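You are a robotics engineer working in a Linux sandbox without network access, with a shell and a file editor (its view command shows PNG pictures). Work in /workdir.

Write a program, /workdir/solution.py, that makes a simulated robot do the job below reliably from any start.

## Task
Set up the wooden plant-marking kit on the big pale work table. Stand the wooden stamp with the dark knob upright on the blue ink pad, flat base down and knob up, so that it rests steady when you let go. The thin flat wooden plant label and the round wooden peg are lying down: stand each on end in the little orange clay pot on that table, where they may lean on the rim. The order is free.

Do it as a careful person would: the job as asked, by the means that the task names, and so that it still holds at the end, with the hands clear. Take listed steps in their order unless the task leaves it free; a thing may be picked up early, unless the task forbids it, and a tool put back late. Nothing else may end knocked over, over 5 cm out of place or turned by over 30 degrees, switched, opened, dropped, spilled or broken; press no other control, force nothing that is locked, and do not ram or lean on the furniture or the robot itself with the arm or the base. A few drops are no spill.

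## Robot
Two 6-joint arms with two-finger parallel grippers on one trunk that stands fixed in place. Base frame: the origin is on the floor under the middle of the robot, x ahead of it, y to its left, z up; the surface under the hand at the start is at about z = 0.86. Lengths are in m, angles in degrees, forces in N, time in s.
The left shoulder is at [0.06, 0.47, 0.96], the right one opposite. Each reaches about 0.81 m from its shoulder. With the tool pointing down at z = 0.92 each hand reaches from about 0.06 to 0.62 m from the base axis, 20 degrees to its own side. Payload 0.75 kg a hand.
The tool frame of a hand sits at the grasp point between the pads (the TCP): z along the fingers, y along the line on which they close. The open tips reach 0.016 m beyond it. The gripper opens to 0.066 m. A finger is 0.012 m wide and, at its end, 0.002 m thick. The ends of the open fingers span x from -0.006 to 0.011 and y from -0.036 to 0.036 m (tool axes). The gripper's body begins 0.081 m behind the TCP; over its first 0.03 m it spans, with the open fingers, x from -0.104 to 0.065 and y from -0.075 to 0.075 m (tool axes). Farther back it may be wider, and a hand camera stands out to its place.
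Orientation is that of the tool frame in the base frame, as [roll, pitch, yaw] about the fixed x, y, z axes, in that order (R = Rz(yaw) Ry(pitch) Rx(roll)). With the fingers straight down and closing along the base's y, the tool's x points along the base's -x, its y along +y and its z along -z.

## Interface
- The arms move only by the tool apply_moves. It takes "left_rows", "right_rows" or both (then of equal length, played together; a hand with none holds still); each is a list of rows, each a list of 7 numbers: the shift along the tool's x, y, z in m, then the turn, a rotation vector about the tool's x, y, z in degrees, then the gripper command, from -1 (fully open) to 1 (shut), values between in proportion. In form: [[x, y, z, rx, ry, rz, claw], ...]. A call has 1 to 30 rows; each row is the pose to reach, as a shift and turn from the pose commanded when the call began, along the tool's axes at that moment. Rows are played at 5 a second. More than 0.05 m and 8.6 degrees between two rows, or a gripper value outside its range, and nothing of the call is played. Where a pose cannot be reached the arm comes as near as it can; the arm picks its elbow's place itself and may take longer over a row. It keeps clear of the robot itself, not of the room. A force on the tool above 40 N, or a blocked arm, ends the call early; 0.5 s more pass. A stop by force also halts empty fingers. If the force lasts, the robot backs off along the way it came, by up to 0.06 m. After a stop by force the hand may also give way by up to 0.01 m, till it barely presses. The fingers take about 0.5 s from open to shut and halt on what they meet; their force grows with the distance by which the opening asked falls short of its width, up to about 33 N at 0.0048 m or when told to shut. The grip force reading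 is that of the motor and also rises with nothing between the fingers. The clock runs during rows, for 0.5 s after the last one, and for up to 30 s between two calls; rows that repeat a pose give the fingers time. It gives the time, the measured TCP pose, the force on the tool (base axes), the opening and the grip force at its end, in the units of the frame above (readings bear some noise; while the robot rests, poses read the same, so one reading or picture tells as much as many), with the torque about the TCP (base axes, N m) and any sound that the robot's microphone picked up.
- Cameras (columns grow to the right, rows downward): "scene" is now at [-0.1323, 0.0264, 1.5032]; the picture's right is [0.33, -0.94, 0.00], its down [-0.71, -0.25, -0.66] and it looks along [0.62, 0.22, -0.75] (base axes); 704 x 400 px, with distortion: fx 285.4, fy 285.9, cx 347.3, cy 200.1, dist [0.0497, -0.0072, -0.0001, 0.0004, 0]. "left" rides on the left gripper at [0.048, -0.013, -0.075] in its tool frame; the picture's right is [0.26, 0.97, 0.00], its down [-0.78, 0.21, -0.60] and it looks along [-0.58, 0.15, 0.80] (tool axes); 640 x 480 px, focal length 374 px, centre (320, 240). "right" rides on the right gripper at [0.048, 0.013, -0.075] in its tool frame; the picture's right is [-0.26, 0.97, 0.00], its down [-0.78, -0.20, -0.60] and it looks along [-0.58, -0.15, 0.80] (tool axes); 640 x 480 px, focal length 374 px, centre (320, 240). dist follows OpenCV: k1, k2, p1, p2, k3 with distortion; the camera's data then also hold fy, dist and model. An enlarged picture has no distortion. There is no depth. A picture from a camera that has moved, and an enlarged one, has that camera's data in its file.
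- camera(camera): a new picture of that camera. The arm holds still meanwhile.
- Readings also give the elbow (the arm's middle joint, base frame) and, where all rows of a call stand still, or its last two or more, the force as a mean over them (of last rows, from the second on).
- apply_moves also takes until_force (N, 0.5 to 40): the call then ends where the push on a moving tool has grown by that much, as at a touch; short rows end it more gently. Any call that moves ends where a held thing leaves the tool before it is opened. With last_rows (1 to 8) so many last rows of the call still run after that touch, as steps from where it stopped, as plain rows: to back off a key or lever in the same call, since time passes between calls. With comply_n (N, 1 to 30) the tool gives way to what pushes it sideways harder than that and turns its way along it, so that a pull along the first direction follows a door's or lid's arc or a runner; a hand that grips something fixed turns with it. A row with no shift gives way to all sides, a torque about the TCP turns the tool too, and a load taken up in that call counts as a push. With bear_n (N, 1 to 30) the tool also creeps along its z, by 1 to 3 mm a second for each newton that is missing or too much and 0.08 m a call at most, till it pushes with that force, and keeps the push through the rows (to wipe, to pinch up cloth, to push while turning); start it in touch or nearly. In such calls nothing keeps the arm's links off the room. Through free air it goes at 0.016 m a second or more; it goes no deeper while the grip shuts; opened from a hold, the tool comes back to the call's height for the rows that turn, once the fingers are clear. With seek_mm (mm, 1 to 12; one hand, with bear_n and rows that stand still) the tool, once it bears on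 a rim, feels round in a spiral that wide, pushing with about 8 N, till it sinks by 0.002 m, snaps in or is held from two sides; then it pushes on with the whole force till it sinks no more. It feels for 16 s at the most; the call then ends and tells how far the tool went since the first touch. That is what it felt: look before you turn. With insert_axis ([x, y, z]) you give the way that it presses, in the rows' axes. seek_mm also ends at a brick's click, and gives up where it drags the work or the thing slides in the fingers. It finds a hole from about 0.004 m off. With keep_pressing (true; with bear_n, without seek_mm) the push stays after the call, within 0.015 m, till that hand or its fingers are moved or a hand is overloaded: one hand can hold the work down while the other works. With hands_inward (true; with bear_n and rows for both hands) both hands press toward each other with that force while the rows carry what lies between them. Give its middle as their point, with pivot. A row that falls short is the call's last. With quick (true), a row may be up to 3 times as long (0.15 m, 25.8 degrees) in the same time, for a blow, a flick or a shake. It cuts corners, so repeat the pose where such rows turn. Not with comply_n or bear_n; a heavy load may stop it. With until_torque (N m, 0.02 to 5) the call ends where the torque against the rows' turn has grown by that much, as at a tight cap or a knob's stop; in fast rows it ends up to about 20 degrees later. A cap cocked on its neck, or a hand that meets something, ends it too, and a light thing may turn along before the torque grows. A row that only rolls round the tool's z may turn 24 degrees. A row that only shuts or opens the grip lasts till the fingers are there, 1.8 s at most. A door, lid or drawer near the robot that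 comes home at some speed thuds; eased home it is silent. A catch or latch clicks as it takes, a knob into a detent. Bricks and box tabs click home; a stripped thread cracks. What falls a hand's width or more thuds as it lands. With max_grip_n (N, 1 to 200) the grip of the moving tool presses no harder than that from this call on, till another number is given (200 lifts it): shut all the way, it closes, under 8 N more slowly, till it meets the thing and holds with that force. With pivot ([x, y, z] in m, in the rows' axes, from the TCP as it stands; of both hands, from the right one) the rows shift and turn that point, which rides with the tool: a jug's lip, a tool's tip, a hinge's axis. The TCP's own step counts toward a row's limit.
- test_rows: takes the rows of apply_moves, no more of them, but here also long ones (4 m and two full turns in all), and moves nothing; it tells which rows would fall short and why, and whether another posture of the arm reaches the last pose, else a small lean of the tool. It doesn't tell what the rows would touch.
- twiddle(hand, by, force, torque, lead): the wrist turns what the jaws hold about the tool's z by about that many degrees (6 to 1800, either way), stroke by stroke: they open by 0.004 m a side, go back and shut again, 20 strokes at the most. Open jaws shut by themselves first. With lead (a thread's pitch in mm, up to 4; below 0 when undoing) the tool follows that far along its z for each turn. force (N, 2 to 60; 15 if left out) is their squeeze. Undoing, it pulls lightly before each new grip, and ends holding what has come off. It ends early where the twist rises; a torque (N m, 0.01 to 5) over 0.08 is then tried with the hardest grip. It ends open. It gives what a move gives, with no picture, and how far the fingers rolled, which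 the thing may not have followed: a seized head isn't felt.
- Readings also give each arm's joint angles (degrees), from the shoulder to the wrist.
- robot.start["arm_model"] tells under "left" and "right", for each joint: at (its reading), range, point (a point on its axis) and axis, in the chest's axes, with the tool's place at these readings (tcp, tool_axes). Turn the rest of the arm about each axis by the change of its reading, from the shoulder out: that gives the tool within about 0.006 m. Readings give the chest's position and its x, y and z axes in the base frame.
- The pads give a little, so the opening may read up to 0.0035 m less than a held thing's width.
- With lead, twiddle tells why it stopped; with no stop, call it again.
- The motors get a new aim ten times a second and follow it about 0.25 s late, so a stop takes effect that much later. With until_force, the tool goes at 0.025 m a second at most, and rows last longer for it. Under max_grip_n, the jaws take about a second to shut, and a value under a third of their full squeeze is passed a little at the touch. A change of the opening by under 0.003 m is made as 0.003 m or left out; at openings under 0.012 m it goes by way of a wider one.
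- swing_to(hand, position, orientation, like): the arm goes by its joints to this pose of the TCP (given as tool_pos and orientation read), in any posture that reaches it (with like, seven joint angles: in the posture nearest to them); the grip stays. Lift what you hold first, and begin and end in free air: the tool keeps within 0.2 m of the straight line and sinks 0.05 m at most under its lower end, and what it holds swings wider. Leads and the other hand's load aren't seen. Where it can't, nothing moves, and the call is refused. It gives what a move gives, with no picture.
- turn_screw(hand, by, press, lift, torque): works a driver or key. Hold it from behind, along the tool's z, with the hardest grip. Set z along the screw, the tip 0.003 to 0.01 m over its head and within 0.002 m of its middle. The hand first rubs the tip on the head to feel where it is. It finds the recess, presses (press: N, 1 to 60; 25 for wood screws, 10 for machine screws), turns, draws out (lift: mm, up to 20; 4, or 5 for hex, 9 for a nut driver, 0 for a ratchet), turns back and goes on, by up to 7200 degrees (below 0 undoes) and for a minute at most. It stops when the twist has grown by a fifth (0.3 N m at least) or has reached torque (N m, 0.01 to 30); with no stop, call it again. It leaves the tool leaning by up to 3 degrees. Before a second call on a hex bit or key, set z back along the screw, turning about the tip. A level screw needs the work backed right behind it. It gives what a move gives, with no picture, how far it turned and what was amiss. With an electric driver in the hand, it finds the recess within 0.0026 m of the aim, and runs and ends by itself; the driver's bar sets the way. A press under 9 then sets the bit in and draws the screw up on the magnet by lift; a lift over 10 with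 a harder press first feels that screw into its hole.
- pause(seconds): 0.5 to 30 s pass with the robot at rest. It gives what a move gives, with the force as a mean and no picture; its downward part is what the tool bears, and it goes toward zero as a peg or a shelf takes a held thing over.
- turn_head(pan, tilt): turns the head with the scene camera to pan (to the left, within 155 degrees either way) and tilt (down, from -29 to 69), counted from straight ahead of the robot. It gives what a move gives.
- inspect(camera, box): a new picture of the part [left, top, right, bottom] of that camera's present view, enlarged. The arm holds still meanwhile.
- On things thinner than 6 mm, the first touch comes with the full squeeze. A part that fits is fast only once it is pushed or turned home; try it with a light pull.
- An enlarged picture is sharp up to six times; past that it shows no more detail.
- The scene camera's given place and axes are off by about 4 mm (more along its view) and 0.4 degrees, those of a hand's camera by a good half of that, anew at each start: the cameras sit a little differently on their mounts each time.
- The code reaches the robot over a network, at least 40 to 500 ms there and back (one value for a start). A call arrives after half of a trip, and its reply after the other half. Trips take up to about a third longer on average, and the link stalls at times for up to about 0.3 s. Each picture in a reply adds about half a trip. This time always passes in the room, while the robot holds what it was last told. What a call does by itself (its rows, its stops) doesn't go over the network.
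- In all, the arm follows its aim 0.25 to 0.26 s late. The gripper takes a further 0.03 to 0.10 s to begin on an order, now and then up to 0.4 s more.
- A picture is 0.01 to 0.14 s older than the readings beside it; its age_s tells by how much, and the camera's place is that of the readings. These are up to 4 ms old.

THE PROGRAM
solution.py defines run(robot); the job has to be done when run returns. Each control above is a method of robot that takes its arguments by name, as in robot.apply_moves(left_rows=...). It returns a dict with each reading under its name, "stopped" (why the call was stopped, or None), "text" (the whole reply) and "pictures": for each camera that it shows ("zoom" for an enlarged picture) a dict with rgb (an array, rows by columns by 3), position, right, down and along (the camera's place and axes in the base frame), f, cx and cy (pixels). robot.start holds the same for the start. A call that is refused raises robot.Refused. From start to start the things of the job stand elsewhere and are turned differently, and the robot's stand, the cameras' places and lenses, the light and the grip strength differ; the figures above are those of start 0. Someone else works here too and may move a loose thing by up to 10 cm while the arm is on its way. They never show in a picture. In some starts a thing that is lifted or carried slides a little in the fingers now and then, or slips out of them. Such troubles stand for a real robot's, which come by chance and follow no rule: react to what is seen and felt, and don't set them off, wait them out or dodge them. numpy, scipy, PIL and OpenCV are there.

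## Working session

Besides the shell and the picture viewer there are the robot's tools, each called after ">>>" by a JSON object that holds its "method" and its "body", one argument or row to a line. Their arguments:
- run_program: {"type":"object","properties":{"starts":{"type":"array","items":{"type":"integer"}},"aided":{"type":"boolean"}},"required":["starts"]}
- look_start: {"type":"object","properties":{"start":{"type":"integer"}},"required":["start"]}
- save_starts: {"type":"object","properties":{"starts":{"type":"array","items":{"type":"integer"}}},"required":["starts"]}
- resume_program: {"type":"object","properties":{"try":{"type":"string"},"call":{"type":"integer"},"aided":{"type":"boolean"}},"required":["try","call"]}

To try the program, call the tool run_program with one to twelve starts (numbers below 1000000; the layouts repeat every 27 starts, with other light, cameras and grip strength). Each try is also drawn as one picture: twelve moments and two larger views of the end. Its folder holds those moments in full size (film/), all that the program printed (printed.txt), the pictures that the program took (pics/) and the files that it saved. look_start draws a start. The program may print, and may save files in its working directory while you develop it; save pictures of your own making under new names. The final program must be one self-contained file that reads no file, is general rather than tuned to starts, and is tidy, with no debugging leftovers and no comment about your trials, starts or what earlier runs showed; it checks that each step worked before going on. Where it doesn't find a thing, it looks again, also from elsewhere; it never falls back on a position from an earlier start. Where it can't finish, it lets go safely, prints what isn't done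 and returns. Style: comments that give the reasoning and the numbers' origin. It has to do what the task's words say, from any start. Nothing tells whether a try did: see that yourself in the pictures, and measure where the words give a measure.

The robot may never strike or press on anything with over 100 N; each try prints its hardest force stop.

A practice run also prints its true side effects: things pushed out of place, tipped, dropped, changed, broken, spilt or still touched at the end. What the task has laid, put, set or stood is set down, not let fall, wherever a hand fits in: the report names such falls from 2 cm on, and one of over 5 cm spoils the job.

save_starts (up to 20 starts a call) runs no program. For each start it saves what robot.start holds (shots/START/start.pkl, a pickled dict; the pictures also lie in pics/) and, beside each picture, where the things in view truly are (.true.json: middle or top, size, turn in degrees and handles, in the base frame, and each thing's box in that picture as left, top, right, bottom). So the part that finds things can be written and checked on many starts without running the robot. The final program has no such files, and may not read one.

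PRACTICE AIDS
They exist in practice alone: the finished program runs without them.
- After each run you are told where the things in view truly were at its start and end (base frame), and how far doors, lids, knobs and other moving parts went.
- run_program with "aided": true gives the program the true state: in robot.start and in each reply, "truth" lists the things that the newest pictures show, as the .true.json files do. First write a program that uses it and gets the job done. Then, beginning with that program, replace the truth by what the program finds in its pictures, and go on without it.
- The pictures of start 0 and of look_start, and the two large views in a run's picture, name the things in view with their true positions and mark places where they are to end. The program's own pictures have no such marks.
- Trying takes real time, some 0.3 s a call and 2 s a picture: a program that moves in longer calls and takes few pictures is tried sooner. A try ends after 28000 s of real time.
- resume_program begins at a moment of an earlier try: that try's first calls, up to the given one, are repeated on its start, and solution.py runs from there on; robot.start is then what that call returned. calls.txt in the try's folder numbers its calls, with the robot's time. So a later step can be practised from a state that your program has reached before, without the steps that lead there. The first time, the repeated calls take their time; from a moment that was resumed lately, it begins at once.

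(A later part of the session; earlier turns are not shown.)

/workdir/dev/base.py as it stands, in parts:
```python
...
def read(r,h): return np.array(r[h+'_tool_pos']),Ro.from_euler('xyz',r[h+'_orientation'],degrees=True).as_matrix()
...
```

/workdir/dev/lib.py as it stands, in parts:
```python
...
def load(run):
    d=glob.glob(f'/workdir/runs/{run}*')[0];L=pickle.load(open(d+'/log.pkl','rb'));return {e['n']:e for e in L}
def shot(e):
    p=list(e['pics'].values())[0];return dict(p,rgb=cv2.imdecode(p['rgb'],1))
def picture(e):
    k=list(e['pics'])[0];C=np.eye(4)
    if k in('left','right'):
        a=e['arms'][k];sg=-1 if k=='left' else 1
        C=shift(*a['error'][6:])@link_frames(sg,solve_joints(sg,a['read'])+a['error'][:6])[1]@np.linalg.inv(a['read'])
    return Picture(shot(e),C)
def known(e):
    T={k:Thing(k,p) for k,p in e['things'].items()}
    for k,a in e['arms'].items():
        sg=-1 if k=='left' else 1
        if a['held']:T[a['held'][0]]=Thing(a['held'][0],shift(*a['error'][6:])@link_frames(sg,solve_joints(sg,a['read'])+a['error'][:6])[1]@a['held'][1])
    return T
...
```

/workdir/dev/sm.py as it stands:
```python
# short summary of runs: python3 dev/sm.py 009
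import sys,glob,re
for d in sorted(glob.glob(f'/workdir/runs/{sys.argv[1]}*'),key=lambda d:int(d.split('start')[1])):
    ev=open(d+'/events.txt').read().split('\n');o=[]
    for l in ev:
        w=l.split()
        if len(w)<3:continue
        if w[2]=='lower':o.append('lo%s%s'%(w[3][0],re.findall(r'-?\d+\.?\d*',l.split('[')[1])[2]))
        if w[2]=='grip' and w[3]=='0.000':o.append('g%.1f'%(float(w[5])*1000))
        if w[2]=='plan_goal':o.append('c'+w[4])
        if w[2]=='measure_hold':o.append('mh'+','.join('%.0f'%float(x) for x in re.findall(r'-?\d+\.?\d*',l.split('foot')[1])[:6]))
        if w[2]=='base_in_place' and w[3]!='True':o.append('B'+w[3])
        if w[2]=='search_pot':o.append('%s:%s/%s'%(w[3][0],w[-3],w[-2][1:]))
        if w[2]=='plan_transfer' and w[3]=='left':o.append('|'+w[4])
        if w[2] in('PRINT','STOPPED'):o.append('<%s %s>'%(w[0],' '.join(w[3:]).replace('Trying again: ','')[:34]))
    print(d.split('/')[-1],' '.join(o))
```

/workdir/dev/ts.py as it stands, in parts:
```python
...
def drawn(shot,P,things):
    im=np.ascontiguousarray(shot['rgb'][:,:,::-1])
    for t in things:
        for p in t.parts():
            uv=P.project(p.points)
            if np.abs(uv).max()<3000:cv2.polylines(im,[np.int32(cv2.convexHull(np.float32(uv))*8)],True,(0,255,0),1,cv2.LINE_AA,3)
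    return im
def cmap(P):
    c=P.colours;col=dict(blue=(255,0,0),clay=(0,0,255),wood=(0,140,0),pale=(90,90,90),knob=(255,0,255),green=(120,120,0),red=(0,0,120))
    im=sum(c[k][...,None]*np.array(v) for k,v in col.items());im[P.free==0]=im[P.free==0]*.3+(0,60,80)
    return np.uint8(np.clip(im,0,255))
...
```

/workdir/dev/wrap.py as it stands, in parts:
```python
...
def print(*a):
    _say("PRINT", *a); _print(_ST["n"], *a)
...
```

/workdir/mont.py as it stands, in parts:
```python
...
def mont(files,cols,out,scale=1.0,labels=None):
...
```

>>> {"method": "run_program", "body": {
  "starts": [17,19,20,21,22,23,24,25,26],
  "aided": true
}}

```text
start 17: the program ran to its end; ended at 252 s after 166 calls; force stops 0; side effects: none; picture: runs/012_start17/film.png
truly, at the start (base frame, m): rubber stamp middle [0.423, 0.107, 0.896], turned -19.0 degrees; ink pad middle [0.517, 0.082, 0.867], turned 55.0 degrees; dolly peg middle [0.493, -0.228, 0.867], turned -177.0 degrees; seedling pot middle [0.5, -0.063, 0.894], turned 87.0 degrees; plant label middle [0.418, -0.047, 0.862], turned -13.0 degrees; coffee mill crank middle [0.619, 0.06, 1.051], turned to 0.0 degrees (shut 0.0, open 360.0); citrus press ram middle [0.65, -0.3, 1.122], slid to 0.0 (shut 0.0, open 0.075); drinking glass middle [0.65, -0.3, 0.91], turned -71.0 degrees
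truly, at the end (base frame, m): rubber stamp middle [0.511, 0.087, 0.911], turned 58.0 degrees; ink pad middle [0.517, 0.082, 0.867], turned 55.0 degrees; dolly peg middle [0.498, -0.044, 0.916], turned 87.0 degrees; seedling pot middle [0.5, -0.063, 0.894], turned 88.0 degrees; plant label middle [0.493, -0.087, 0.921], turned 157.0 degrees; grain mill crank middle [0.597, 0.457, 0.965], turned to 0.0 degrees (shut 0.0, open 360.0); nutcracker ram middle [0.65, -0.52, 1.05], slid to 0.0 (shut 0.0, open 0.06)
truly, parts that move: coffee mill crank turns from 0 (shut) to 360 (open) degrees: 0 at the start, 0 to 0 on the way, 0 at the end; citrus press ram slides from 0 (shut) to 75 (open) mm: 0 at the start, 0 to 0 on the way, 0 at the end; grain mill crank turns from 0 (shut) to 360 (open) degrees: 0 at the start, 0 to 0 on the way, 0 at the end; nutcracker ram slides from 0 (shut) to 60 (open) mm: 0 at the start, 0 to 0 on the way, 0 at the end; nutcracker lever turns from 0 (shut) to 110 (open) degrees: 0 at the start, 0 to 0 on the way, 0 at the end; citrus press lever turns from 0 (shut) to 110 (open) degrees: 0 at the start, 0 to 0 on the way, 0 at the end
111 Trying again: the label is not properly in the fingers.
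166 Done: the stamp stands on the pad, the peg and the label in the pot.

start 19: the program ran to its end; ended at 171 s after 133 calls; force stops 0; side effects: none; picture: runs/012_start19/film.png
truly, at the start (base frame, m): rubber stamp middle [0.383, 0.142, 0.896], turned 15.0 degrees; ink pad middle [0.495, 0.124, 0.867], turned -62.0 degrees; dolly peg middle [0.483, -0.238, 0.867], turned 41.0 degrees; seedling pot middle [0.513, -0.119, 0.894], turned 10.0 degrees; plant label middle [0.387, -0.083, 0.862], turned -9.0 degrees; coffee mill crank middle [0.669, 0.06, 1.051], turned to 0.0 degrees (shut 0.0, open 360.0)
truly, at the end (base frame, m): rubber stamp middle [0.496, 0.124, 0.911], turned -45.0 degrees; ink pad middle [0.495, 0.124, 0.867], turned -62.0 degrees; dolly peg middle [0.494, -0.119, 0.914], turned 8.0 degrees; seedling pot middle [0.513, -0.119, 0.894], turned 10.0 degrees; plant label middle [0.527, -0.139, 0.92], turned 31.0 degrees
truly, parts that move: coffee mill crank turns from 0 (shut) to 360 (open) degrees: 0 at the start, 0 to 0 on the way, 0 at the end; grain mill crank turns from 0 (shut) to 360 (open) degrees: 0 at the start, 0 to 0 on the way, 0 at the end; citrus press ram slides from 0 (shut) to 75 (open) mm: 0 at the start, 0 to 0 on the way, 0 at the end; nutcracker ram slides from 0 (shut) to 60 (open) mm: 0 at the start, 0 to 0 on the way, 0 at the end; citrus press lever turns from 0 (shut) to 110 (open) degrees: 0 at the start, 0 to 0 on the way, 0 at the end; nutcracker lever turns from 0 (shut) to 110 (open) degrees: 0 at the start, 0 to 0 on the way, 0 at the end
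133 Done: the stamp stands on the pad, the peg and the label in the pot.

start 20: the program ran to its end; ended at 201 s after 159 calls; force stops 0; side effects: none; picture: runs/012_start20/film.png
truly, at the start (base frame, m): rubber stamp middle [0.379, 0.096, 0.896], turned -99.0 degrees; ink pad middle [0.487, 0.003, 0.867], turned 72.0 degrees; dolly peg middle [0.507, -0.284, 0.867], turned -118.0 degrees; seedling pot middle [0.477, -0.147, 0.894], turned 29.0 degrees; plant label middle [0.315, -0.02, 0.862], turned 172.0 degrees; citrus press ram middle [0.7, -0.3, 1.122], slid to 0.0 (shut 0.0, open 0.075); coffee mill crank middle [0.669, 0.06, 1.051], turned to 0.0 degrees (shut 0.0, open 360.0); drinking glass middle [0.7, -0.3, 0.91], turned -71.0 degrees
truly, at the end (base frame, m): rubber stamp middle [0.486, 0.004, 0.911], turned -108.0 degrees; ink pad middle [0.487, 0.003, 0.867], turned 72.0 degrees; dolly peg middle [0.477, -0.129, 0.914], turned -91.0 degrees; seedling pot middle [0.477, -0.147, 0.894], turned 29.0 degrees; plant label middle [0.494, -0.166, 0.921], turned -133.0 degrees
truly, parts that move: citrus press ram slides from 0 (shut) to 75 (open) mm: 0 at the start, 0 to 0 on the way, 0 at the end; coffee mill crank turns from 0 (shut) to 360 (open) degrees: 0 at the start, 0 to 0 on the way, 0 at the end; grain mill crank turns from 0 (shut) to 360 (open) degrees: 0 at the start, 0 to 0 on the way, 0 at the end; nutcracker ram slides from 0 (shut) to 60 (open) mm: 0 at the start, 0 to 0 on the way, 0 at the end; nutcracker lever turns from 0 (shut) to 110 (open) degrees: 0 at the start, 0 to 0 on the way, 0 at the end; citrus press lever turns from 0 (shut) to 110 (open) degrees: 0 at the start, 0 to 0 on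 the way, 0 at the end; passata mill crank turns from 0 (shut) to 360 (open) degrees: 0 at the start, 0 to 0 on the way, 0 at the end
62 Trying again: the peg is not where it was.
159 Done: the stamp stands on the pad, the peg and the label in the pot.

start 21: the program ran to its end; ended at 216 s after 136 calls; force stops 0; side effects: none; picture: runs/012_start21/film.png
truly, at the start (base frame, m): rubber stamp middle [0.381, 0.322, 0.896], turned 51.0 degrees; ink pad middle [0.536, 0.352, 0.867], turned 15.0 degrees; dolly peg middle [0.369, -0.144, 0.867], turned -72.0 degrees; seedling pot middle [0.61, 0.137, 0.894], turned -80.0 degrees; plant label middle [0.474, 0.136, 0.862], turned 139.0 degrees; coffee mill crank middle [0.619, 0.06, 1.051], turned to 0.0 degrees (shut 0.0, open 360.0); citrus press ram middle [0.65, -0.3, 1.122], slid to 0.0 (shut 0.0, open 0.075); grain mill crank middle [0.596, 0.458, 0.965], turned to 0.0 degrees (shut 0.0, open 360.0)
truly, at the end (base frame, m): rubber stamp middle [0.541, 0.353, 0.911], turned 27.0 degrees; ink pad middle [0.536, 0.352, 0.867], turned 15.0 degrees; dolly peg middle [0.591, 0.146, 0.913], turned -15.0 degrees; seedling pot middle [0.61, 0.137, 0.894], turned -80.0 degrees; plant label middle [0.61, 0.116, 0.925], turned -138.0 degrees; grain mill crank middle [0.596, 0.458, 0.965], turned to 0.0 degrees (shut 0.0, open 360.0); nutcracker ram middle [0.65, -0.52, 1.05], slid to 0.0 (shut 0.0, open 0.06)
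truly, parts that move: coffee mill crank turns from 0 (shut) to 360 (open) degrees: 0 at the start, -2.5 to 0 on the way, -2.5 at the end; citrus press ram slides from 0 (shut) to 75 (open) mm: 0 at the start, 0 to 0 on the way, 0 at the end; grain mill crank turns from 0 (shut) to 360 (open) degrees: 0 at the start, 0 to 0 on the way, 0 at the end; nutcracker ram slides from 0 (shut) to 60 (open) mm: 0 at the start, 0 to 0 on the way, 0 at the end; nutcracker lever turns from 0 (shut) to 110 (open) degrees: 0 at the start, 0 to 0 on the way, 0 at the end
136 Done: the stamp stands on the pad, the peg and the label in the pot.

start 22: the program ran to its end; ended at 593 s after 269 calls; force stops 0; side effects: none; picture: runs/012_start22/film.png
truly, at the start (base frame, m): rubber stamp middle [0.244, -0.144, 0.896], turned -129.0 degrees; ink pad middle [0.581, -0.018, 0.867], turned 162.0 degrees; dolly peg middle [0.447, -0.423, 0.867], turned -52.0 degrees; seedling pot middle [0.423, -0.225, 0.894], turned -95.0 degrees; plant label middle [0.287, -0.053, 0.862], turned 169.0 degrees; grain mill crank middle [0.597, 0.358, 0.965], turned to 0.0 degrees (shut 0.0, open 360.0); citrus press ram middle [0.65, -0.4, 1.122], slid to 0.0 (shut 0.0, open 0.075); drinking glass middle [0.65, -0.4, 0.91], turned -71.0 degrees; citrus press lever middle [0.716, -0.436, 1.294], turned to 0.0 degrees (shut 0.0, open 110.0); coffee mill crank middle [0.619, -0.04, 1.051], turned to 0.0 degrees (shut 0.0, open 360.0); pottery mug middle [0.696, -0.169, 0.906], turned -140.0 degrees
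truly, at the end (base frame, m): rubber stamp middle [0.244, -0.144, 0.896], turned -129.0 degrees; ink pad middle [0.581, -0.018, 0.867], turned 162.0 degrees; dolly peg middle [0.409, -0.212, 0.913], turned -37.0 degrees; seedling pot middle [0.423, -0.225, 0.894], turned -95.0 degrees; plant label middle [0.427, -0.25, 0.922], turned -166.0 degrees; nutcracker ram middle [0.65, -0.62, 1.05], slid to 0.0 (shut 0.0, open 0.06); citrus press ram middle [0.65, -0.4, 1.122], slid to 0.0 (shut 0.0, open 0.075); grain mill crank middle [0.597, 0.358, 0.965], turned to 0.0 degrees (shut 0.0, open 360.0)
truly, parts that move: grain mill crank turns from 0 (shut) to 360 (open) degrees: 0 at the start, 0 to 0 on the way, 0 at the end; citrus press ram slides from 0 (shut) to 75 (open) mm: 0 at the start, 0 to 0 on the way, 0 at the end; citrus press lever turns from 0 (shut) to 110 (open) degrees: 0 at the start, 0 to 0 on the way, 0 at the end; coffee mill crank turns from 0 (shut) to 360 (open) degrees: 0 at the start, 0 to 0 on the way, 0 at the end; nutcracker ram slides from 0 (shut) to 60 (open) mm: 0 at the start, 0 to 0 on the way, 0 at the end; nutcracker lever turns from 0 (shut) to 110 (open) degrees: 0 at the start, 0 to 0 on the way, 0 at the end
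19 Trying again: the stamp is not where it was.
30 Trying again: the stamp is not where it was.
41 Trying again: the stamp is not where it was.
143 Trying again: the stamp is not where it was.
155 Trying again: the stamp is not where it was.
167 Trying again: the stamp is not where it was.
179 Trying again: the stamp is not where it was.
191 Trying again: the stamp is not where it was.
203 Trying again: the stamp is not where it was.
215 Trying again: the stamp is not where it was.
227 Trying again: the stamp is not where it was.
239 Trying again: the stamp is not where it was.
251 Trying again: the stamp is not where it was.
263 Trying again: the stamp is not where it was.
269 Not done: the stamp is not seen standing at the pad.

start 23: the program ran to its end; ended at 184 s after 143 calls; force stops 0; side effects: none; picture: runs/012_start23/film.png
truly, at the start (base frame, m): rubber stamp middle [0.251, 0.01, 0.896], turned 48.0 degrees; ink pad middle [0.41, 0.145, 0.867], turned -179.0 degrees; dolly peg middle [0.461, -0.224, 0.867], turned 48.0 degrees; seedling pot middle [0.359, -0.065, 0.894], turned -167.0 degrees; plant label middle [0.286, -0.122, 0.862], turned 168.0 degrees; coffee mill crank middle [0.619, 0.01, 1.051], turned to 0.0 degrees (shut 0.0, open 360.0); citrus press ram middle [0.65, -0.35, 1.122], slid to 0.0 (shut 0.0, open 0.075); drinking glass middle [0.65, -0.35, 0.91], turned -71.0 degrees
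truly, at the end (base frame, m): rubber stamp middle [0.397, 0.131, 0.911], turned 75.0 degrees; ink pad middle [0.41, 0.145, 0.867], turned -179.0 degrees; dolly peg middle [0.351, -0.049, 0.915], turned 122.0 degrees; seedling pot middle [0.359, -0.065, 0.894], turned -167.0 degrees; plant label middle [0.374, -0.085, 0.921], turned 36.0 degrees; nutcracker ram middle [0.65, -0.57, 1.05], slid to 0.0 (shut 0.0, open 0.06); grain mill crank middle [0.597, 0.407, 0.965], turned to 0.0 degrees (shut 0.0, open 360.0)
truly, parts that move: coffee mill crank turns from 0 (shut) to 360 (open) degrees: 0 at the start, 0 to 0 on the way, 0 at the end; citrus press ram slides from 0 (shut) to 75 (open) mm: 0 at the start, 0 to 0 on the way, 0 at the end; grain mill crank turns from 0 (shut) to 360 (open) degrees: 0 at the start, 0 to 0 on the way, 0 at the end; nutcracker ram slides from 0 (shut) to 60 (open) mm: 0 at the start, 0 to 0 on the way, 0 at the end; citrus press lever turns from 0 (shut) to 110 (open) degrees: 0 at the start, 0 to 0 on the way, 0 at the end; nutcracker lever turns from 0 (shut) to 110 (open) degrees: 0 at the start, 0 to 0 on the way, 0 at the end
143 Done: the stamp stands on the pad, the peg and the label in the pot.

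start 24: the program ran to its end; ended at 592 s after 427 calls; force stops 2, the hardest at 42 N; side effects: none; picture: runs/012_start24/film.png
truly, at the start (base frame, m): rubber stamp middle [0.429, 0.445, 0.896], turned -6.0 degrees; ink pad middle [0.441, 0.359, 0.867], turned -90.0 degrees; dolly peg middle [0.303, 0.047, 0.867], turned 145.0 degrees; seedling pot middle [0.298, 0.17, 0.894], turned 159.0 degrees; plant label middle [0.328, 0.345, 0.862], turned 7.0 degrees; grain mill crank middle [0.597, 0.407, 0.965], turned to 0.0 degrees (shut 0.0, open 360.0); citrus press ram middle [0.65, -0.35, 1.122], slid to 0.0 (shut 0.0, open 0.075); nutcracker ram middle [0.65, -0.57, 1.05], slid to 0.0 (shut 0.0, open 0.06); nutcracker lever middle [0.715, -0.606, 1.182], turned to 0.0 degrees (shut 0.0, open 110.0); citrus press lever middle [0.716, -0.386, 1.294], turned to 0.0 degrees (shut 0.0, open 110.0)
truly, at the end (base frame, m): rubber stamp middle [0.444, 0.358, 0.911], turned -70.0 degrees; ink pad middle [0.441, 0.359, 0.867], turned -90.0 degrees; dolly peg middle [0.313, 0.18, 0.913], turned -164.0 degrees; seedling pot middle [0.298, 0.17, 0.894], turned 159.0 degrees; plant label middle [0.21, 0.165, 0.862], turned 80.0 degrees; grain mill crank middle [0.597, 0.407, 0.965], turned to 0.0 degrees (shut 0.0, open 360.0); nutcracker ram middle [0.65, -0.57, 1.05], slid to 0.0 (shut 0.0, open 0.06); citrus press ram middle [0.65, -0.35, 1.122], slid to 0.0 (shut 0.0, open 0.075)
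truly, parts that move: grain mill crank turns from 0 (shut) to 360 (open) degrees: 0 at the start, 0 to 0 on the way, 0 at the end; citrus press ram slides from 0 (shut) to 75 (open) mm: 0 at the start, 0 to 0 on the way, 0 at the end; nutcracker ram slides from 0 (shut) to 60 (open) mm: 0 at the start, 0 to 0 on the way, 0 at the end; nutcracker lever turns from 0 (shut) to 110 (open) degrees: 0 at the start, 0 to 0 on the way, 0 at the end; citrus press lever turns from 0 (shut) to 110 (open) degrees: 0 at the start, 0 to 0 on the way, 0 at the end; coffee mill crank turns from 0 (shut) to 360 (open) degrees: 0 at the start, 0 to 0 on the way, 0 at the end
100 Trying again: the label is not where it was.
126 Trying again: the label is not properly in the fingers.
152 Trying again: the label is not properly in the fingers.
178 Trying again: the label is not properly in the fingers.
179 Trying again: the left arm was stopped (stopped in row 1 (left hand): the force on the tool passed its limit at 40 N (the readings are from after the stop); the commanded pose is now the measured one).
206 Trying again: the label is not properly in the fingers.
207 Trying again: the left arm was stopped (stopped in row 1 (left hand): the force on the tool passed its limit at 42 N (the readings are from after the stop); the commanded pose is now the measured one).
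236 Trying again: the left arm was stopped (stopped in row 19 (left hand): the held thing left the tool; the commanded pose is now the measured one).
267 Trying again: the fingertips did not meet the table.
298 Trying again: the fingertips did not meet the table.
329 Trying again: the fingertips did not meet the table.
359 Trying again: the fingertips did not meet the table.
388 Trying again: the fingertips did not meet the table.
417 Trying again: the fingertips did not meet the table.
427 Not done: the label is not seen standing at the pot.

start 25: the program ran to its end; ended at 211 s after 131 calls; force stops 0; side effects: none; picture: runs/012_start25/film.png
truly, at the start (base frame, m): rubber stamp middle [0.358, 0.199, 0.896], turned 58.0 degrees; ink pad middle [0.446, 0.183, 0.867], turned -61.0 degrees; dolly peg middle [0.455, -0.088, 0.867], turned -120.0 degrees; seedling pot middle [0.339, -0.015, 0.894], turned -24.0 degrees; plant label middle [0.225, 0.187, 0.862], turned -19.0 degrees; grain mill crank middle [0.597, 0.407, 0.965], turned to 0.0 degrees (shut 0.0, open 360.0); citrus press ram middle [0.65, -0.35, 1.122], slid to 0.0 (shut 0.0, open 0.075); nutcracker ram middle [0.65, -0.57, 1.05], slid to 0.0 (shut 0.0, open 0.06); coffee mill crank middle [0.619, 0.01, 1.051], turned to 0.0 degrees (shut 0.0, open 360.0); nutcracker lever middle [0.715, -0.606, 1.182], turned to 0.0 degrees (shut 0.0, open 110.0)
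truly, at the end (base frame, m): rubber stamp middle [0.444, 0.184, 0.911], turned 102.0 degrees; ink pad middle [0.446, 0.183, 0.867], turned -61.0 degrees; dolly peg middle [0.358, -0.016, 0.916], turned 13.0 degrees; seedling pot middle [0.339, -0.015, 0.894], turned -24.0 degrees; plant label middle [0.328, 0.006, 0.923], turned -164.0 degrees; nutcracker ram middle [0.65, -0.57, 1.05], slid to 0.0 (shut 0.0, open 0.06); grain mill crank middle [0.597, 0.407, 0.965], turned to 0.0 degrees (shut 0.0, open 360.0)
truly, parts that move: grain mill crank turns from 0 (shut) to 360 (open) degrees: 0 at the start, 0 to 0 on the way, 0 at the end; citrus press ram slides from 0 (shut) to 75 (open) mm: 0 at the start, 0 to 0 on the way, 0 at the end; nutcracker ram slides from 0 (shut) to 60 (open) mm: 0 at the start, 0 to 0 on the way, 0 at the end; coffee mill crank turns from 0 (shut) to 360 (open) degrees: 0 at the start, 0 to 0 on the way, 0 at the end; nutcracker lever turns from 0 (shut) to 110 (open) degrees: 0 at the start, 0 to 0 on the way, 0 at the end; citrus press lever turns from 0 (shut) to 110 (open) degrees: 0 at the start, 0 to 0 on the way, 0 at the end
131 Done: the stamp stands on the pad, the peg and the label in the pot.

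start 26: the program ran to its end; ended at 195 s after 148 calls; force stops 0; side effects: none; picture: runs/012_start26/film.png
truly, at the start (base frame, m): rubber stamp middle [0.3, 0.091, 0.896], turned -180.0 degrees; ink pad middle [0.552, 0.068, 0.867], turned -132.0 degrees; dolly peg middle [0.423, -0.177, 0.867], turned -139.0 degrees; seedling pot middle [0.518, -0.068, 0.894], turned -3.0 degrees; plant label middle [0.349, 0.002, 0.862], turned -22.0 degrees; coffee mill crank middle [0.669, -0.04, 1.051], turned to 0.0 degrees (shut 0.0, open 360.0)
truly, at the end (base frame, m): rubber stamp middle [0.556, 0.069, 0.911], turned -129.0 degrees; ink pad middle [0.552, 0.068, 0.867], turned -132.0 degrees; dolly peg middle [0.519, -0.052, 0.911], turned -70.0 degrees; seedling pot middle [0.518, -0.068, 0.894], turned -3.0 degrees; plant label middle [0.494, -0.065, 0.921], turned -102.0 degrees
truly, parts that move: coffee mill crank turns from 0 (shut) to 360 (open) degrees: 0 at the start, 0 to 0 on the way, 0 at the end; grain mill crank turns from 0 (shut) to 360 (open) degrees: 0 at the start, 0 to 0 on the way, 0 at the end; citrus press ram slides from 0 (shut) to 75 (open) mm: 0 at the start, 0 to 0 on the way, 0 at the end; nutcracker ram slides from 0 (shut) to 60 (open) mm: 0 at the start, 0 to 0 on the way, 0 at the end; citrus press lever turns from 0 (shut) to 110 (open) degrees: 0 at the start, 0 to 0 on the way, 0 at the end; nutcracker lever turns from 0 (shut) to 110 (open) degrees: 0 at the start, 0 to 0 on the way, 0 at the end
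54 Trying again: the peg is not where it was.
148 Done: the stamp stands on the pad, the peg and the label in the pot.
```

```bash
cd /workdir; python3 dev/sm.py 012 | cut -c1-520; sed -n 1,24p runs/012_start22/events.txt | cut -c1-160; sed -n '/^ 9[0-9] /,/^13[0-9] /p' runs/012_start24/events.txt | cut -c1-160
```

```text
012_start17 |stamp g23.9 c2.3 mh0,-1,0,0,0,-1 loT-15.3 |peg loT-6.9 g10.9 c2.2 mh0,-0,-1,0,1,-0 loF-13.2 p:12/0.71 |label loT0.8 g0.0 <111 the label is not properly in the f> p:12/0.72 |label loT-11.6 g17.0 c3.3 mh-4,-1,8,1,-4,-0 loF-12.1 p:20/0.64 l:24/0.82 p:20/0.64 <166 Done: the stamp stands on the pad,>
012_start19 |stamp g24.0 c0.7 mh-2,0,-0,-0,-1,-0 loT-10.5 |peg loT-6.1 g11.0 c1.0 mh0,-0,4,0,-0,0 loF-12.7 p:165/0.69 |label loT-4. g17.0 c2.9 mh-1,-1,1,-0,-1,-0 loT-0.3 p:22/0.47 l:26/0.79 p:179/0.46 <133 Done: the stamp stands on the pad,>
012_start20 |stamp g23.4 c0.1 mh0,0,2,-0,-1,0 loT-17.2 |peg <62 the peg is not where it was.> |peg loT-6.3 g10.8 c0.8 mh-1,1,7,0,-4,-0 loF-10.8 p:13/0.65 |label loT-11.7 g16.7 c2.6 mh0,0,0,0,0,0 loF-13.1 p:15/0.56 l:24/0.82 p:20/0.66 <159 Done: the stamp stands on the pad,>
012_start21 |stamp g23.5 c0.4 mh-0,0,-5,0,-4,-0 loT-6.1 |peg loT-11.1 g10.9 c1.4 mh-2,2,-1,-0,-1,-0 loF-11.2 p:16/0.75 |label loT-11.2 g16.8 c4.6 mh1,-3,3,0,0,-0 loF-13.4 p:16/0.74 l:16/0.76 p:16/0.74 <136 Done: the stamp stands on the pad,>
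012_start22 |stamp <19 the stamp is not where it was.> |stamp <30 the stamp is not where it was.> |stamp <41 the stamp is not where it was.> |peg loT-7.3 g10.6 c0.9 mh-1,-2,2,0,-0,-1 loF-13.2 p:19/0.79 |label loT-10.6 g16.7 c5.9 mh-0,-0,1,0,1,0 loF-12.8 p:19/0.82 l:24/0.82 l:24/0.82 |stamp <143 the stamp is not where it was.> p:19/0.82 l:24/0.82 p:19/0.82 |stamp <155 the stamp is not where it was.> p:19/0.82 l:24/0.82 p:19/0.82 |stamp <167 the stamp is not where it was.> p:19/0.82 l:24/0.82 l:24/0.82 |stamp <179 th
012_start23 |stamp g22.2 c0.5 mh-6,-4,0,1,-7,1 c0.1 BFalse c0.2 mh8,-0,-0,0,6,0 c0.0 mh1,-0,-0,0,0,0 loT-11.2 |peg loT-6.1 g10.8 c2.0 mh-1,-2,0,0,-0,-1 loF-11.1 p:13/0.72 |label loT-11. g16.9 c3.6 mh2,-0,-2,0,1,-0 loF-13.5 p:13/0.72 l:22/0.81 p:13/0.72 <143 Done: the stamp stands on the pad,>
012_start24 |stamp g22.8 c0.4 mh2,3,-7,-1,2,0 loT-10.3 |peg loT-14. g10.9 c0.9 mh0,0,0,0,0,0 loT-3.5 p:13/0.78 |label <100 the label is not where it was.> p:13/0.78 |label loT-4.4 g0.0 <126 the label is not properly in the f> p:13/0.78 |label loT-4.7 g0.0 <152 the label is not properly in the f> p:13/0.78 |label loT-6.1 g0.0 <178 the label is not properly in the f> <179 stopped in row 1 (left hand): the > <179 the left arm was stopped (stopped > p:13/0.78 |label loT-7.6 g0.0 <206 the label is not properly in the f>
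012_start25 |stamp g24.4 c0.3 mh1,-0,-2,0,0,1 loT-14.2 |peg loT-6.5 g10.7 c2.6 mh0,0,0,0,0,0 BNone loF-12.3 p:23/0.67 |label loT-11. g17.0 c7.5 mh-0,-0,3,0,-1,0 loF-14. p:23/0.65 l:17/0.83 p:23/0.65 <131 Done: the stamp stands on the pad,>
012_start26 |stamp g24.1 c0.5 mh-3,0,-0,-0,-2,-1 loT-9.8 |peg <54 the peg is not where it was.> |peg loT-6.5 g10.9 c1.1 mh-3,-2,-1,0,0,-0 loF-12.4 p:155/0.60 |label loT-5.4 g16.8 c5.0 mh0,0,0,0,0,0 BNone loT3.2 p:18/0.53 l:25/0.76 p:22/0.60 <148 Done: the stamp stands on the pad,>
  1   2.1 travel left [-23. -26.  95.   0. 110. -23.] miss [-0.9 -0.5  0.   0.2 -0.  -0.8] open 0.0661
  2   5.0 travel right [-23. -26.  95.   0. 110. -23.] miss [-0.8 -0.7  0.7  0.3 -0.3 -0.9] open 0.0661
  8   6.8 find_bounds front 0.188 back 0.614 [(array([585.3, -38.4, 965. ]), np.float64(0.014)), (array([584.9, 361. , 925. ]), np.float64(0.014))]
  9   6.8 find pad [565.7 -15.6 867.5] lean 0
 10   6.8 find pot [ 410.8 -224.1  894. ] lean 0
 11   6.8 find stamp [ 230.1 -142.5  896. ] lean 0
 12   6.8 find peg [ 433.3 -422.1  867. ] lean 90
 13   6.8 find label [273.6 -51.7 862. ] lean 90
 13   6.8 plan_transfer left stamp cost 9.2 tilt 60
 13   6.8 plan_transfer right stamp cost 16.2 tilt 40
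 15  26.7 travel left [ 94.  23.  74. -33.  64. 105.] miss [ 0.3  1.2 -0.5 -1.2  0.4  0.4] open 0.0661
 16  26.7 look left stamp ['label', 'pad', 'peg', 'pot', 'stamp'] [-3.9  9.   3. ] mm [-0.4  2.3  2.8] deg
 17  30.1 travel left [ 90.  53.  44. -61.  73.  88.] miss [ 1.  -0.4  0.9  0.5  0.3  0.6] open 0.0661
 18  31.6 grip 0.066 -> 0.0661 0.1 N
 19  31.6 look left stamp ['pad', 'peg', 'pot'] [-1.3  0.8  0.4] mm [-0.   0.1  0.2] deg
 19  31.6 PRINT Trying again: the stamp is not where it was.
 21  42.8 travel left [-21. -26.  97.   0. 109. -21.] miss [-0.5 -0.2  0.3  0.3 -0.4 -0.4] open 0.0661
 24  42.8 find pad [565.7 -15.6 867.5] lean 0
 24  42.8 find pot [ 410.8 -224.1  894. ] lean 0
 24  42.8 find stamp [ 230.1 -142.5  896. ] lean 0
 24  42.8 find peg [ 433.3 -422.1  867. ] lean 90
 24  42.8 find label [273.6 -51.7 862. ] lean 90
 24  42.8 plan_transfer left stamp cost 9.3 tilt 60
 24  42.8 plan_transfer right stamp cost 16.2 tilt 40
 90 119.7 travel right [-22. -24.  94.   0. 110. -22.] miss [-0.2 -2.  -0.4  0.8 -0.1  0.1] open 0.0298
 91 121.1 grip 0.066 -> 0.0658 0.0 N
 93 121.1 find pad [439.6 360.2 867.5] lean 0
 93 121.1 find pot [296.6 169.9 894. ] lean 0
 94 121.1 find stamp [440.5 359.1 911. ] lean 0
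 94 121.1 find None
 94 121.1 find label [325.1 345.7 862. ] lean 90
 95 121.1 search_pot peg [314.5 181.4 915.7] lean 13 c0.78 s0.87
 95 121.1 plan_transfer left label cost 2.7 tilt 28
 95 121.1 plan_transfer right label cost inf tilt 10
 96 131.1 travel left [  6. -21. 121.  21.  74.  94.] miss [ 0.  -0.2 -0.3 -0.2  0.1  0.8] open 0.0660
 97 131.1 look left label ['label', 'pad', 'stamp'] [ 1.  -5.2  1.7] mm [-0.6  0.  -0.1] deg
 98 133.0 travel left [ -6.  -9. 135.  34.  58.  73.] miss [ 1.2  0.  -0.   0.  -0.2  0.3] open 0.0660
 99 134.5 grip 0.044 -> 0.0440 0.1 N
100 134.5 look left label [] [0. 0. 0.] mm [0. 0. 0.] deg
100 134.5 PRINT Trying again: the label is not where it was.
101 136.0 grip 0.044 -> 0.0440 0.0 N
104 143.5 travel left [-23. -25.  96.   0. 108. -23.] miss [-0.6 -0.  -0.2  0.2  0.3 -0.7] open 0.0440
105 144.9 grip 0.066 -> 0.0660 0.0 N
107 144.9 find pad [439.6 360.2 867.5] lean 0
107 144.9 find pot [296.6 169.9 894. ] lean 0
108 144.9 find stamp [440.5 359.1 911. ] lean 0
108 144.9 find None
108 144.9 find None
109 144.9 search_pot peg [314.6 181.5 915.8] lean 13 c0.78 s0.87
110 144.9 find label [324.5 274.1 862. ] lean 90
110 144.9 plan_transfer left label cost 3.9 tilt 28
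110 144.9 plan_transfer right label cost inf tilt 10
111 153.8 travel left [ 47. -10. 107.  -7.  83.  44.] miss [ 0.2  0.1  0.2 -0.9  0.1  0.6] open 0.0660
112 153.8 look left label ['label', 'pad', 'pot', 'stamp'] [-1.8  5.9 -0.5] mm [0.4 0.6 0.5] deg
114 160.2 travel left [ 11.  -8. 134.  35.  51.  85.] miss [ 0.9 -0.2 -0.2 -0.3 -0.1 -0.2] open 0.0660
115 161.6 grip 0.044 -> 0.0440 0.1 N
116 161.6 look left label ['label'] [ 5.6  1.2 -0.3] mm [-0.4 -0.4 -0.2] deg
117 163.1 settle [318.4 328.4 895.3] miss [-0.   0.  -0.2] mm [-0.3  0.3  0.4] deg
118 163.1 look left label ['label'] [ 0.4 -0.4 -0.6] mm [-0.  -0.  -0.2] deg
119 164.1 settle [318.4 328.4 889.3] miss [ 0.7 -0.1  0.6] mm [ 0.  -0.1  0.4] deg
125 169.1 lower True [ 0.7 -0.3 -4.4] mm [-0.3  0.2  0.4] deg F [-12.8, 5.1, 2.3]
126 170.5 grip 0.000 -> 0.0000 24.5 N
126 170.5 PRINT Trying again: the label is not properly in the fingers.
127 171.9 grip 0.040 -> 0.0400 0.1 N
130 179.6 travel left [-21. -25.  95.   0. 110. -21.] miss [-1.1 -0.6  0.6  1.4 -0.3 -1.1] open 0.0400
```

```bash
cd /workdir; cat >> dev/lib.py <<'E'
def show(items,cols=4,scale=.6,maps=True):
    ims=[];lab=[]
    for r,ns in items:
        L=load(r)
        for n in ns:
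            e=L[n];P=picture(e);ims+=[drawn(shot(e),P,known(e).values())]+[cmap(P)]*maps;lab+=[f'{r} {n}']*(1+maps)
    mont(ims,cols,'/workdir/v/a.png',scale,lab)
E
cat > /tmp/a.py <<'E'
exec(open('dev/lib.py').read())
L=load('012_start24');print([n for n,e in L.items() if e['pics'] and 95<n<135])
show([('012_start22',[12,19,30]),('012_start24',[n for n,e in L.items() if e['pics'] and 105<n<120][-3:])])
E
python3 /tmp/a.py
```

```text
[97, 100, 106, 107, 108, 109, 110, 112, 116, 118, 132, 133, 134]
```

View /workdir/v/a.png

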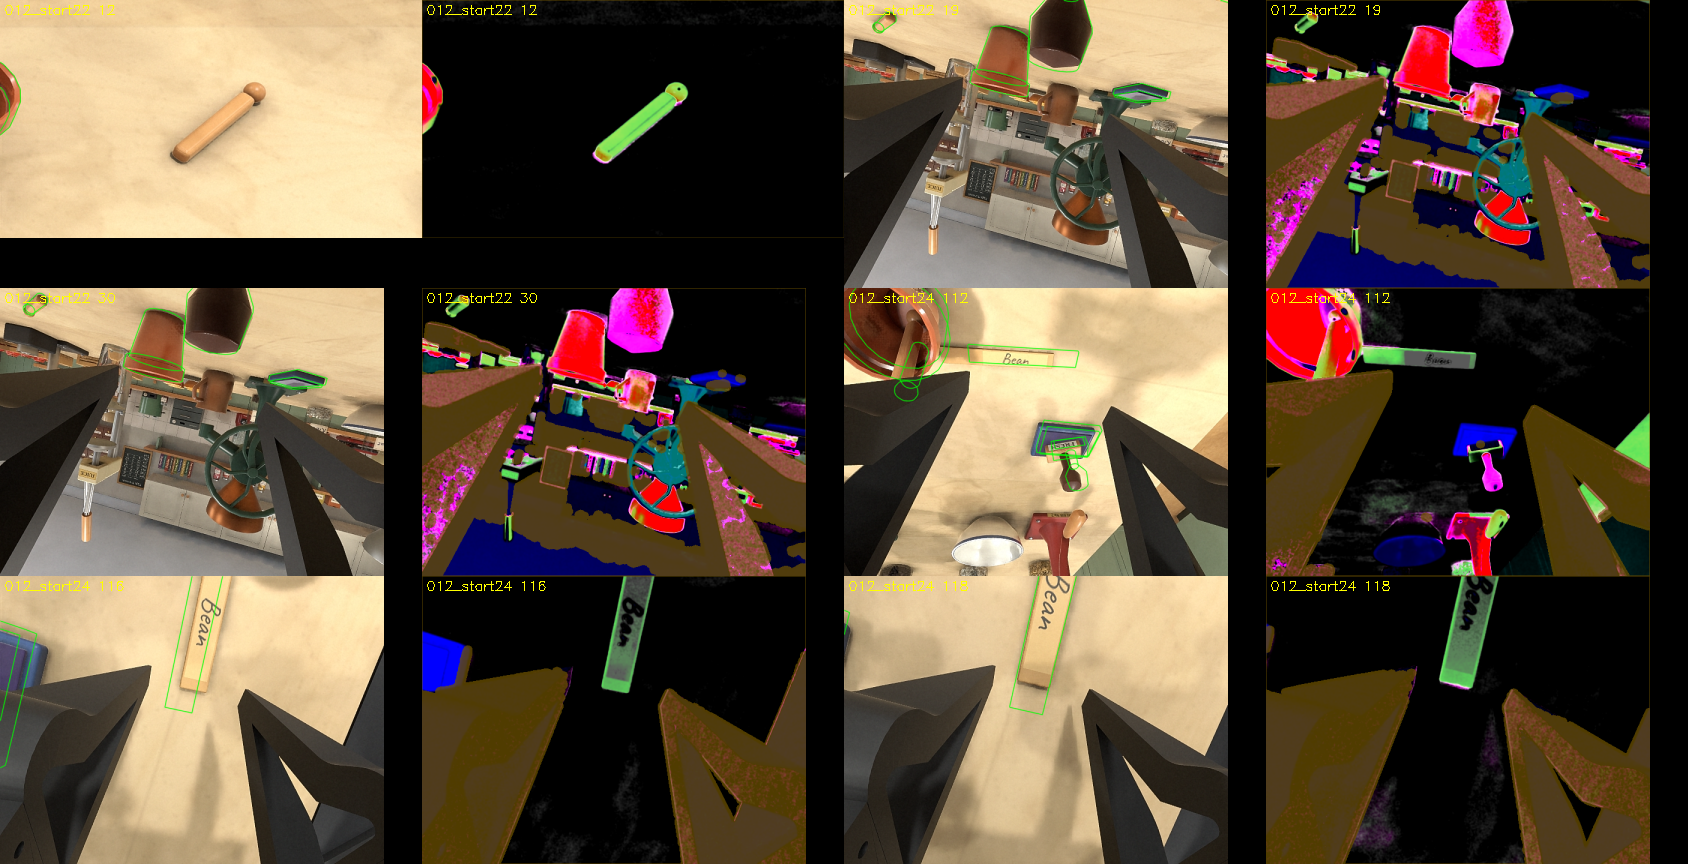

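```bash
cd /workdir; sed -n '/^17[0-9] /,/^27[0-9] /p' runs/012_start24/events.txt | grep -v "find [psN]\|search_pot\|plan_transfer right" | cut -c1-150; cat > /tmp/a.py <<'E'
exec(open('dev/lib.py').read())
L=load('012_start24');last=None
for n,e in L.items():
    for t in e['rep'].get('truth',[]):
        if t['name']=='plant label' and t['centre']!=last:print(n,t['centre'],t['yaw']);last=t['centre']
e=L[110];P=picture(e);ims=[drawn(shot(e),P,known(L[112]).values()),cmap(P)]
ns=[n for n,e in L.items() if e['pics'] and 230<n<262];print(ns)
for n in (ns[-4],ns[-1]):
    e=L[n];P=picture(e);ims+=[drawn(shot(e),P,known(L[ns[-1]]).values()),cmap(P)]
mont(ims,2,'v/a.png',.7)
E
python3 /tmp/a.py
```

```text
170 234.0 look left label ['label'] [-0.2 -0.  -0. ] mm [ 0.  -0.  -0.1] deg
171 235.1 settle [315.9 332.4 889.3] miss [0.5 0.9 0.3] mm [ 0.1 -0.   0.5] deg
177 240.1 lower True [ 0.7 -0.3 -6.1] mm [-0.4  0.4  0.8] deg F [-0.5, 0.6, 2.3]
178 241.5 grip 0.000 -> 0.0000 24.9 N
178 241.5 PRINT Trying again: the label is not properly in the fingers.
179 242.3 STOPPED stopped in row 1 (left hand): the force on the tool passed its limit at 40 N (the readings are from after the stop); the commanded p
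179 242.3 PRINT Trying again: the left arm was stopped (stopped in row 1 (left hand): the force on the tool passed its limit at 40 N (the readings are
180 243.7 grip 0.040 -> 0.0396 0.0 N
183 251.6 travel left [-20. -24.  94.   0. 110. -20.] miss [-0.8 -0.6  0.6  0.4  0.  -0.3] open 0.0396
184 253.0 grip 0.066 -> 0.0656 0.1 N
188 253.0 find label [322.8 278.1 862. ] lean 90
189 253.0 plan_transfer left label cost 3.9 tilt 28
190 260.6 travel left [ 49. -26. 119.  -7.  75.  45.] miss [-0.2  0.3  0.1 -1.  -0.1  0.8] open 0.0656
191 260.6 look left label ['label', 'pad', 'pot', 'stamp'] [-0.9  0.2 -0.2] mm [0.2 0.2 0. ] deg
193 266.9 travel left [ 11.  -9. 133.  34.  52.  88.] miss [ 1.   0.2 -0.1 -0.2 -0.3 -0.7] open 0.0656
194 268.4 grip 0.044 -> 0.0436 0.1 N
195 268.4 look left label ['label'] [ 1.6  0.8 -0. ] mm [-0.1 -0.2  0.1] deg
196 269.6 settle [315.9 332.4 895.3] miss [0.  0.6 0.5] mm [-0.1  0.5  0.7] deg
197 269.6 look left label ['label'] [-0.2 -0.1  0.2] mm [-0.  -0.  -0.1] deg
198 270.7 settle [315.9 332.4 889.3] miss [0.9 0.4 0.3] mm [ 0.  -0.2  0. ] deg
205 276.5 lower True [ 0.6 -0.3 -7.6] mm [-0.3 -0.1  0.1] deg F [-3.1, 3.0, 7.2]
206 277.9 grip 0.000 -> 0.0000 23.9 N
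206 277.9 PRINT Trying again: the label is not properly in the fingers.
207 278.8 STOPPED stopped in row 1 (left hand): the force on the tool passed its limit at 42 N (the readings are from after the stop); the commanded p
207 278.8 PRINT Trying again: the left arm was stopped (stopped in row 1 (left hand): the force on the tool passed its limit at 42 N (the readings are
208 280.2 grip 0.040 -> 0.0398 0.0 N
211 287.9 travel left [-20. -24.  94.   0. 110. -20.] miss [-0.7 -0.6  0.6  0.6 -0.  -0.3] open 0.0398
212 289.7 grip 0.066 -> 0.0659 0.0 N
216 289.7 find label [324.7 270.1 862. ] lean 90
217 289.7 plan_transfer left label cost 3.9 tilt 28
218 298.1 travel left [48.  0. 93. -6. 94. 43.] miss [-0.  -0.2 -0.5 -1.   0.1  0.3] open 0.0659
219 298.1 look left label ['label', 'pad', 'pot', 'stamp'] [-0.1 -1.3  3.3] mm [ 0.  -0.2  0.1] deg
221 304.7 travel left [ 13.  -8. 133.  35.  51.  89.] miss [ 0.6  0.6  0.1  0.2  0.1 -0.8] open 0.0659
222 306.1 grip 0.044 -> 0.0439 0.0 N
223 306.1 look left label ['label'] [ 1.2  0.6 -0.2] mm [-0.1 -0.1  0.1] deg
224 307.4 settle [317.7 324.4 895.3] miss [-0.6  0.3 -1. ] mm [ 0.   0.2 -0.1] deg
225 307.4 look left label ['label'] [-0.1 -0.  -0.3] mm [ 0. -0. -0.] deg
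226 308.4 settle [317.7 324.4 889.3] miss [ 1.4  0.4 -0.1] mm [ 0.2 -0.2  0.3] deg
232 313.5 lower True [ 0.3  0.2 -5.5] mm [-0.4 -0.   0.2] deg F [-2.2, 3.2, 7.6]
233 314.9 grip 0.000 -> 0.0167 32.1 N
234 316.7 plan_goal cost 3.3 tilt 54
236 327.1 STOPPED stopped in row 19 (left hand): the held thing left the tool; the commanded pose is now the measured one
236 327.1 PRINT Trying again: the left arm was stopped (stopped in row 19 (left hand): the held thing left the tool; the commanded pose is now the mea
238 333.4 travel left [-20. -24.  94.   0. 110. -20.] miss [-1.2 -0.3 -0.1  0.5  0.7 -0.4] open 0.0000
239 335.0 grip 0.066 -> 0.0660 0.0 N
243 335.0 find label [207.6 163.8 862. ] lean 90
244 335.0 plan_transfer left label cost 14.4 tilt 20
246 346.3 travel left [ 57. -10. 106.   1.  80. -67.] miss [ 0.3 -0.2 -0.1 -0.8  0.4  1.2] open 0.0660
247 346.3 look left label ['label', 'pot'] [2.7 7.5 2.8] mm [ 0.5 -0.2  0.5] deg
248 350.3 travel left [ 83.  -4. 125. -23.  55. -94.] miss [-0.1  0.4 -0.4 -1.6  0.7  0.1] open 0.0660
249 351.8 grip 0.044 -> 0.0440 0.0 N
250 351.8 look left label ['label'] [-0.2 -0.6 -1.2] mm [-0.1  0.   0. ] deg
254 355.7 settle [155.6 173.  895.9] miss [ 1.7  0.9 -0.7] mm [ 0.1 -0.5  0.2] deg
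255 355.7 look left label ['label'] [-0.1 -0.  -0.5] mm [-0.   0.  -0.1] deg
257 357.6 settle [155.6 173.  889.9] miss [ 0.3  0.1 -0.5] mm [-0.   0.1 -0.1] deg
267 365.9 lower False [ -0.2   1.4 -24.3] mm [ 0.1 -0.   0.2] deg F [0.5, -0.8, 7.5]
267 365.9 PRINT Trying again: the fingertips did not meet the table.
268 367.1 grip 0.044 -> 0.0440 0.1 N
271 378.0 travel left [-19. -25.  94.   0. 110. -19.] miss [-1.3 -0.7  0.3  1.7  0.1 -1.1] open 0.0440
1 [0.328, 0.345, 0.862] 7.0
98 [0.328, 0.342, 0.862] 7.0
99 [0.329, 0.254, 0.862] 6.0
126 [0.329, 0.253, 0.862] 8.0
127 [0.329, 0.252, 0.862] 7.0
233 [0.328, 0.252, 0.862] 8.0
234 [0.328, 0.25, 0.906] 8.0
235 [0.285, 0.216, 1.006] -89.0
236 [0.21, 0.165, 0.862] 80.0
[240, 241, 242, 243, 244, 247, 250, 255]
```

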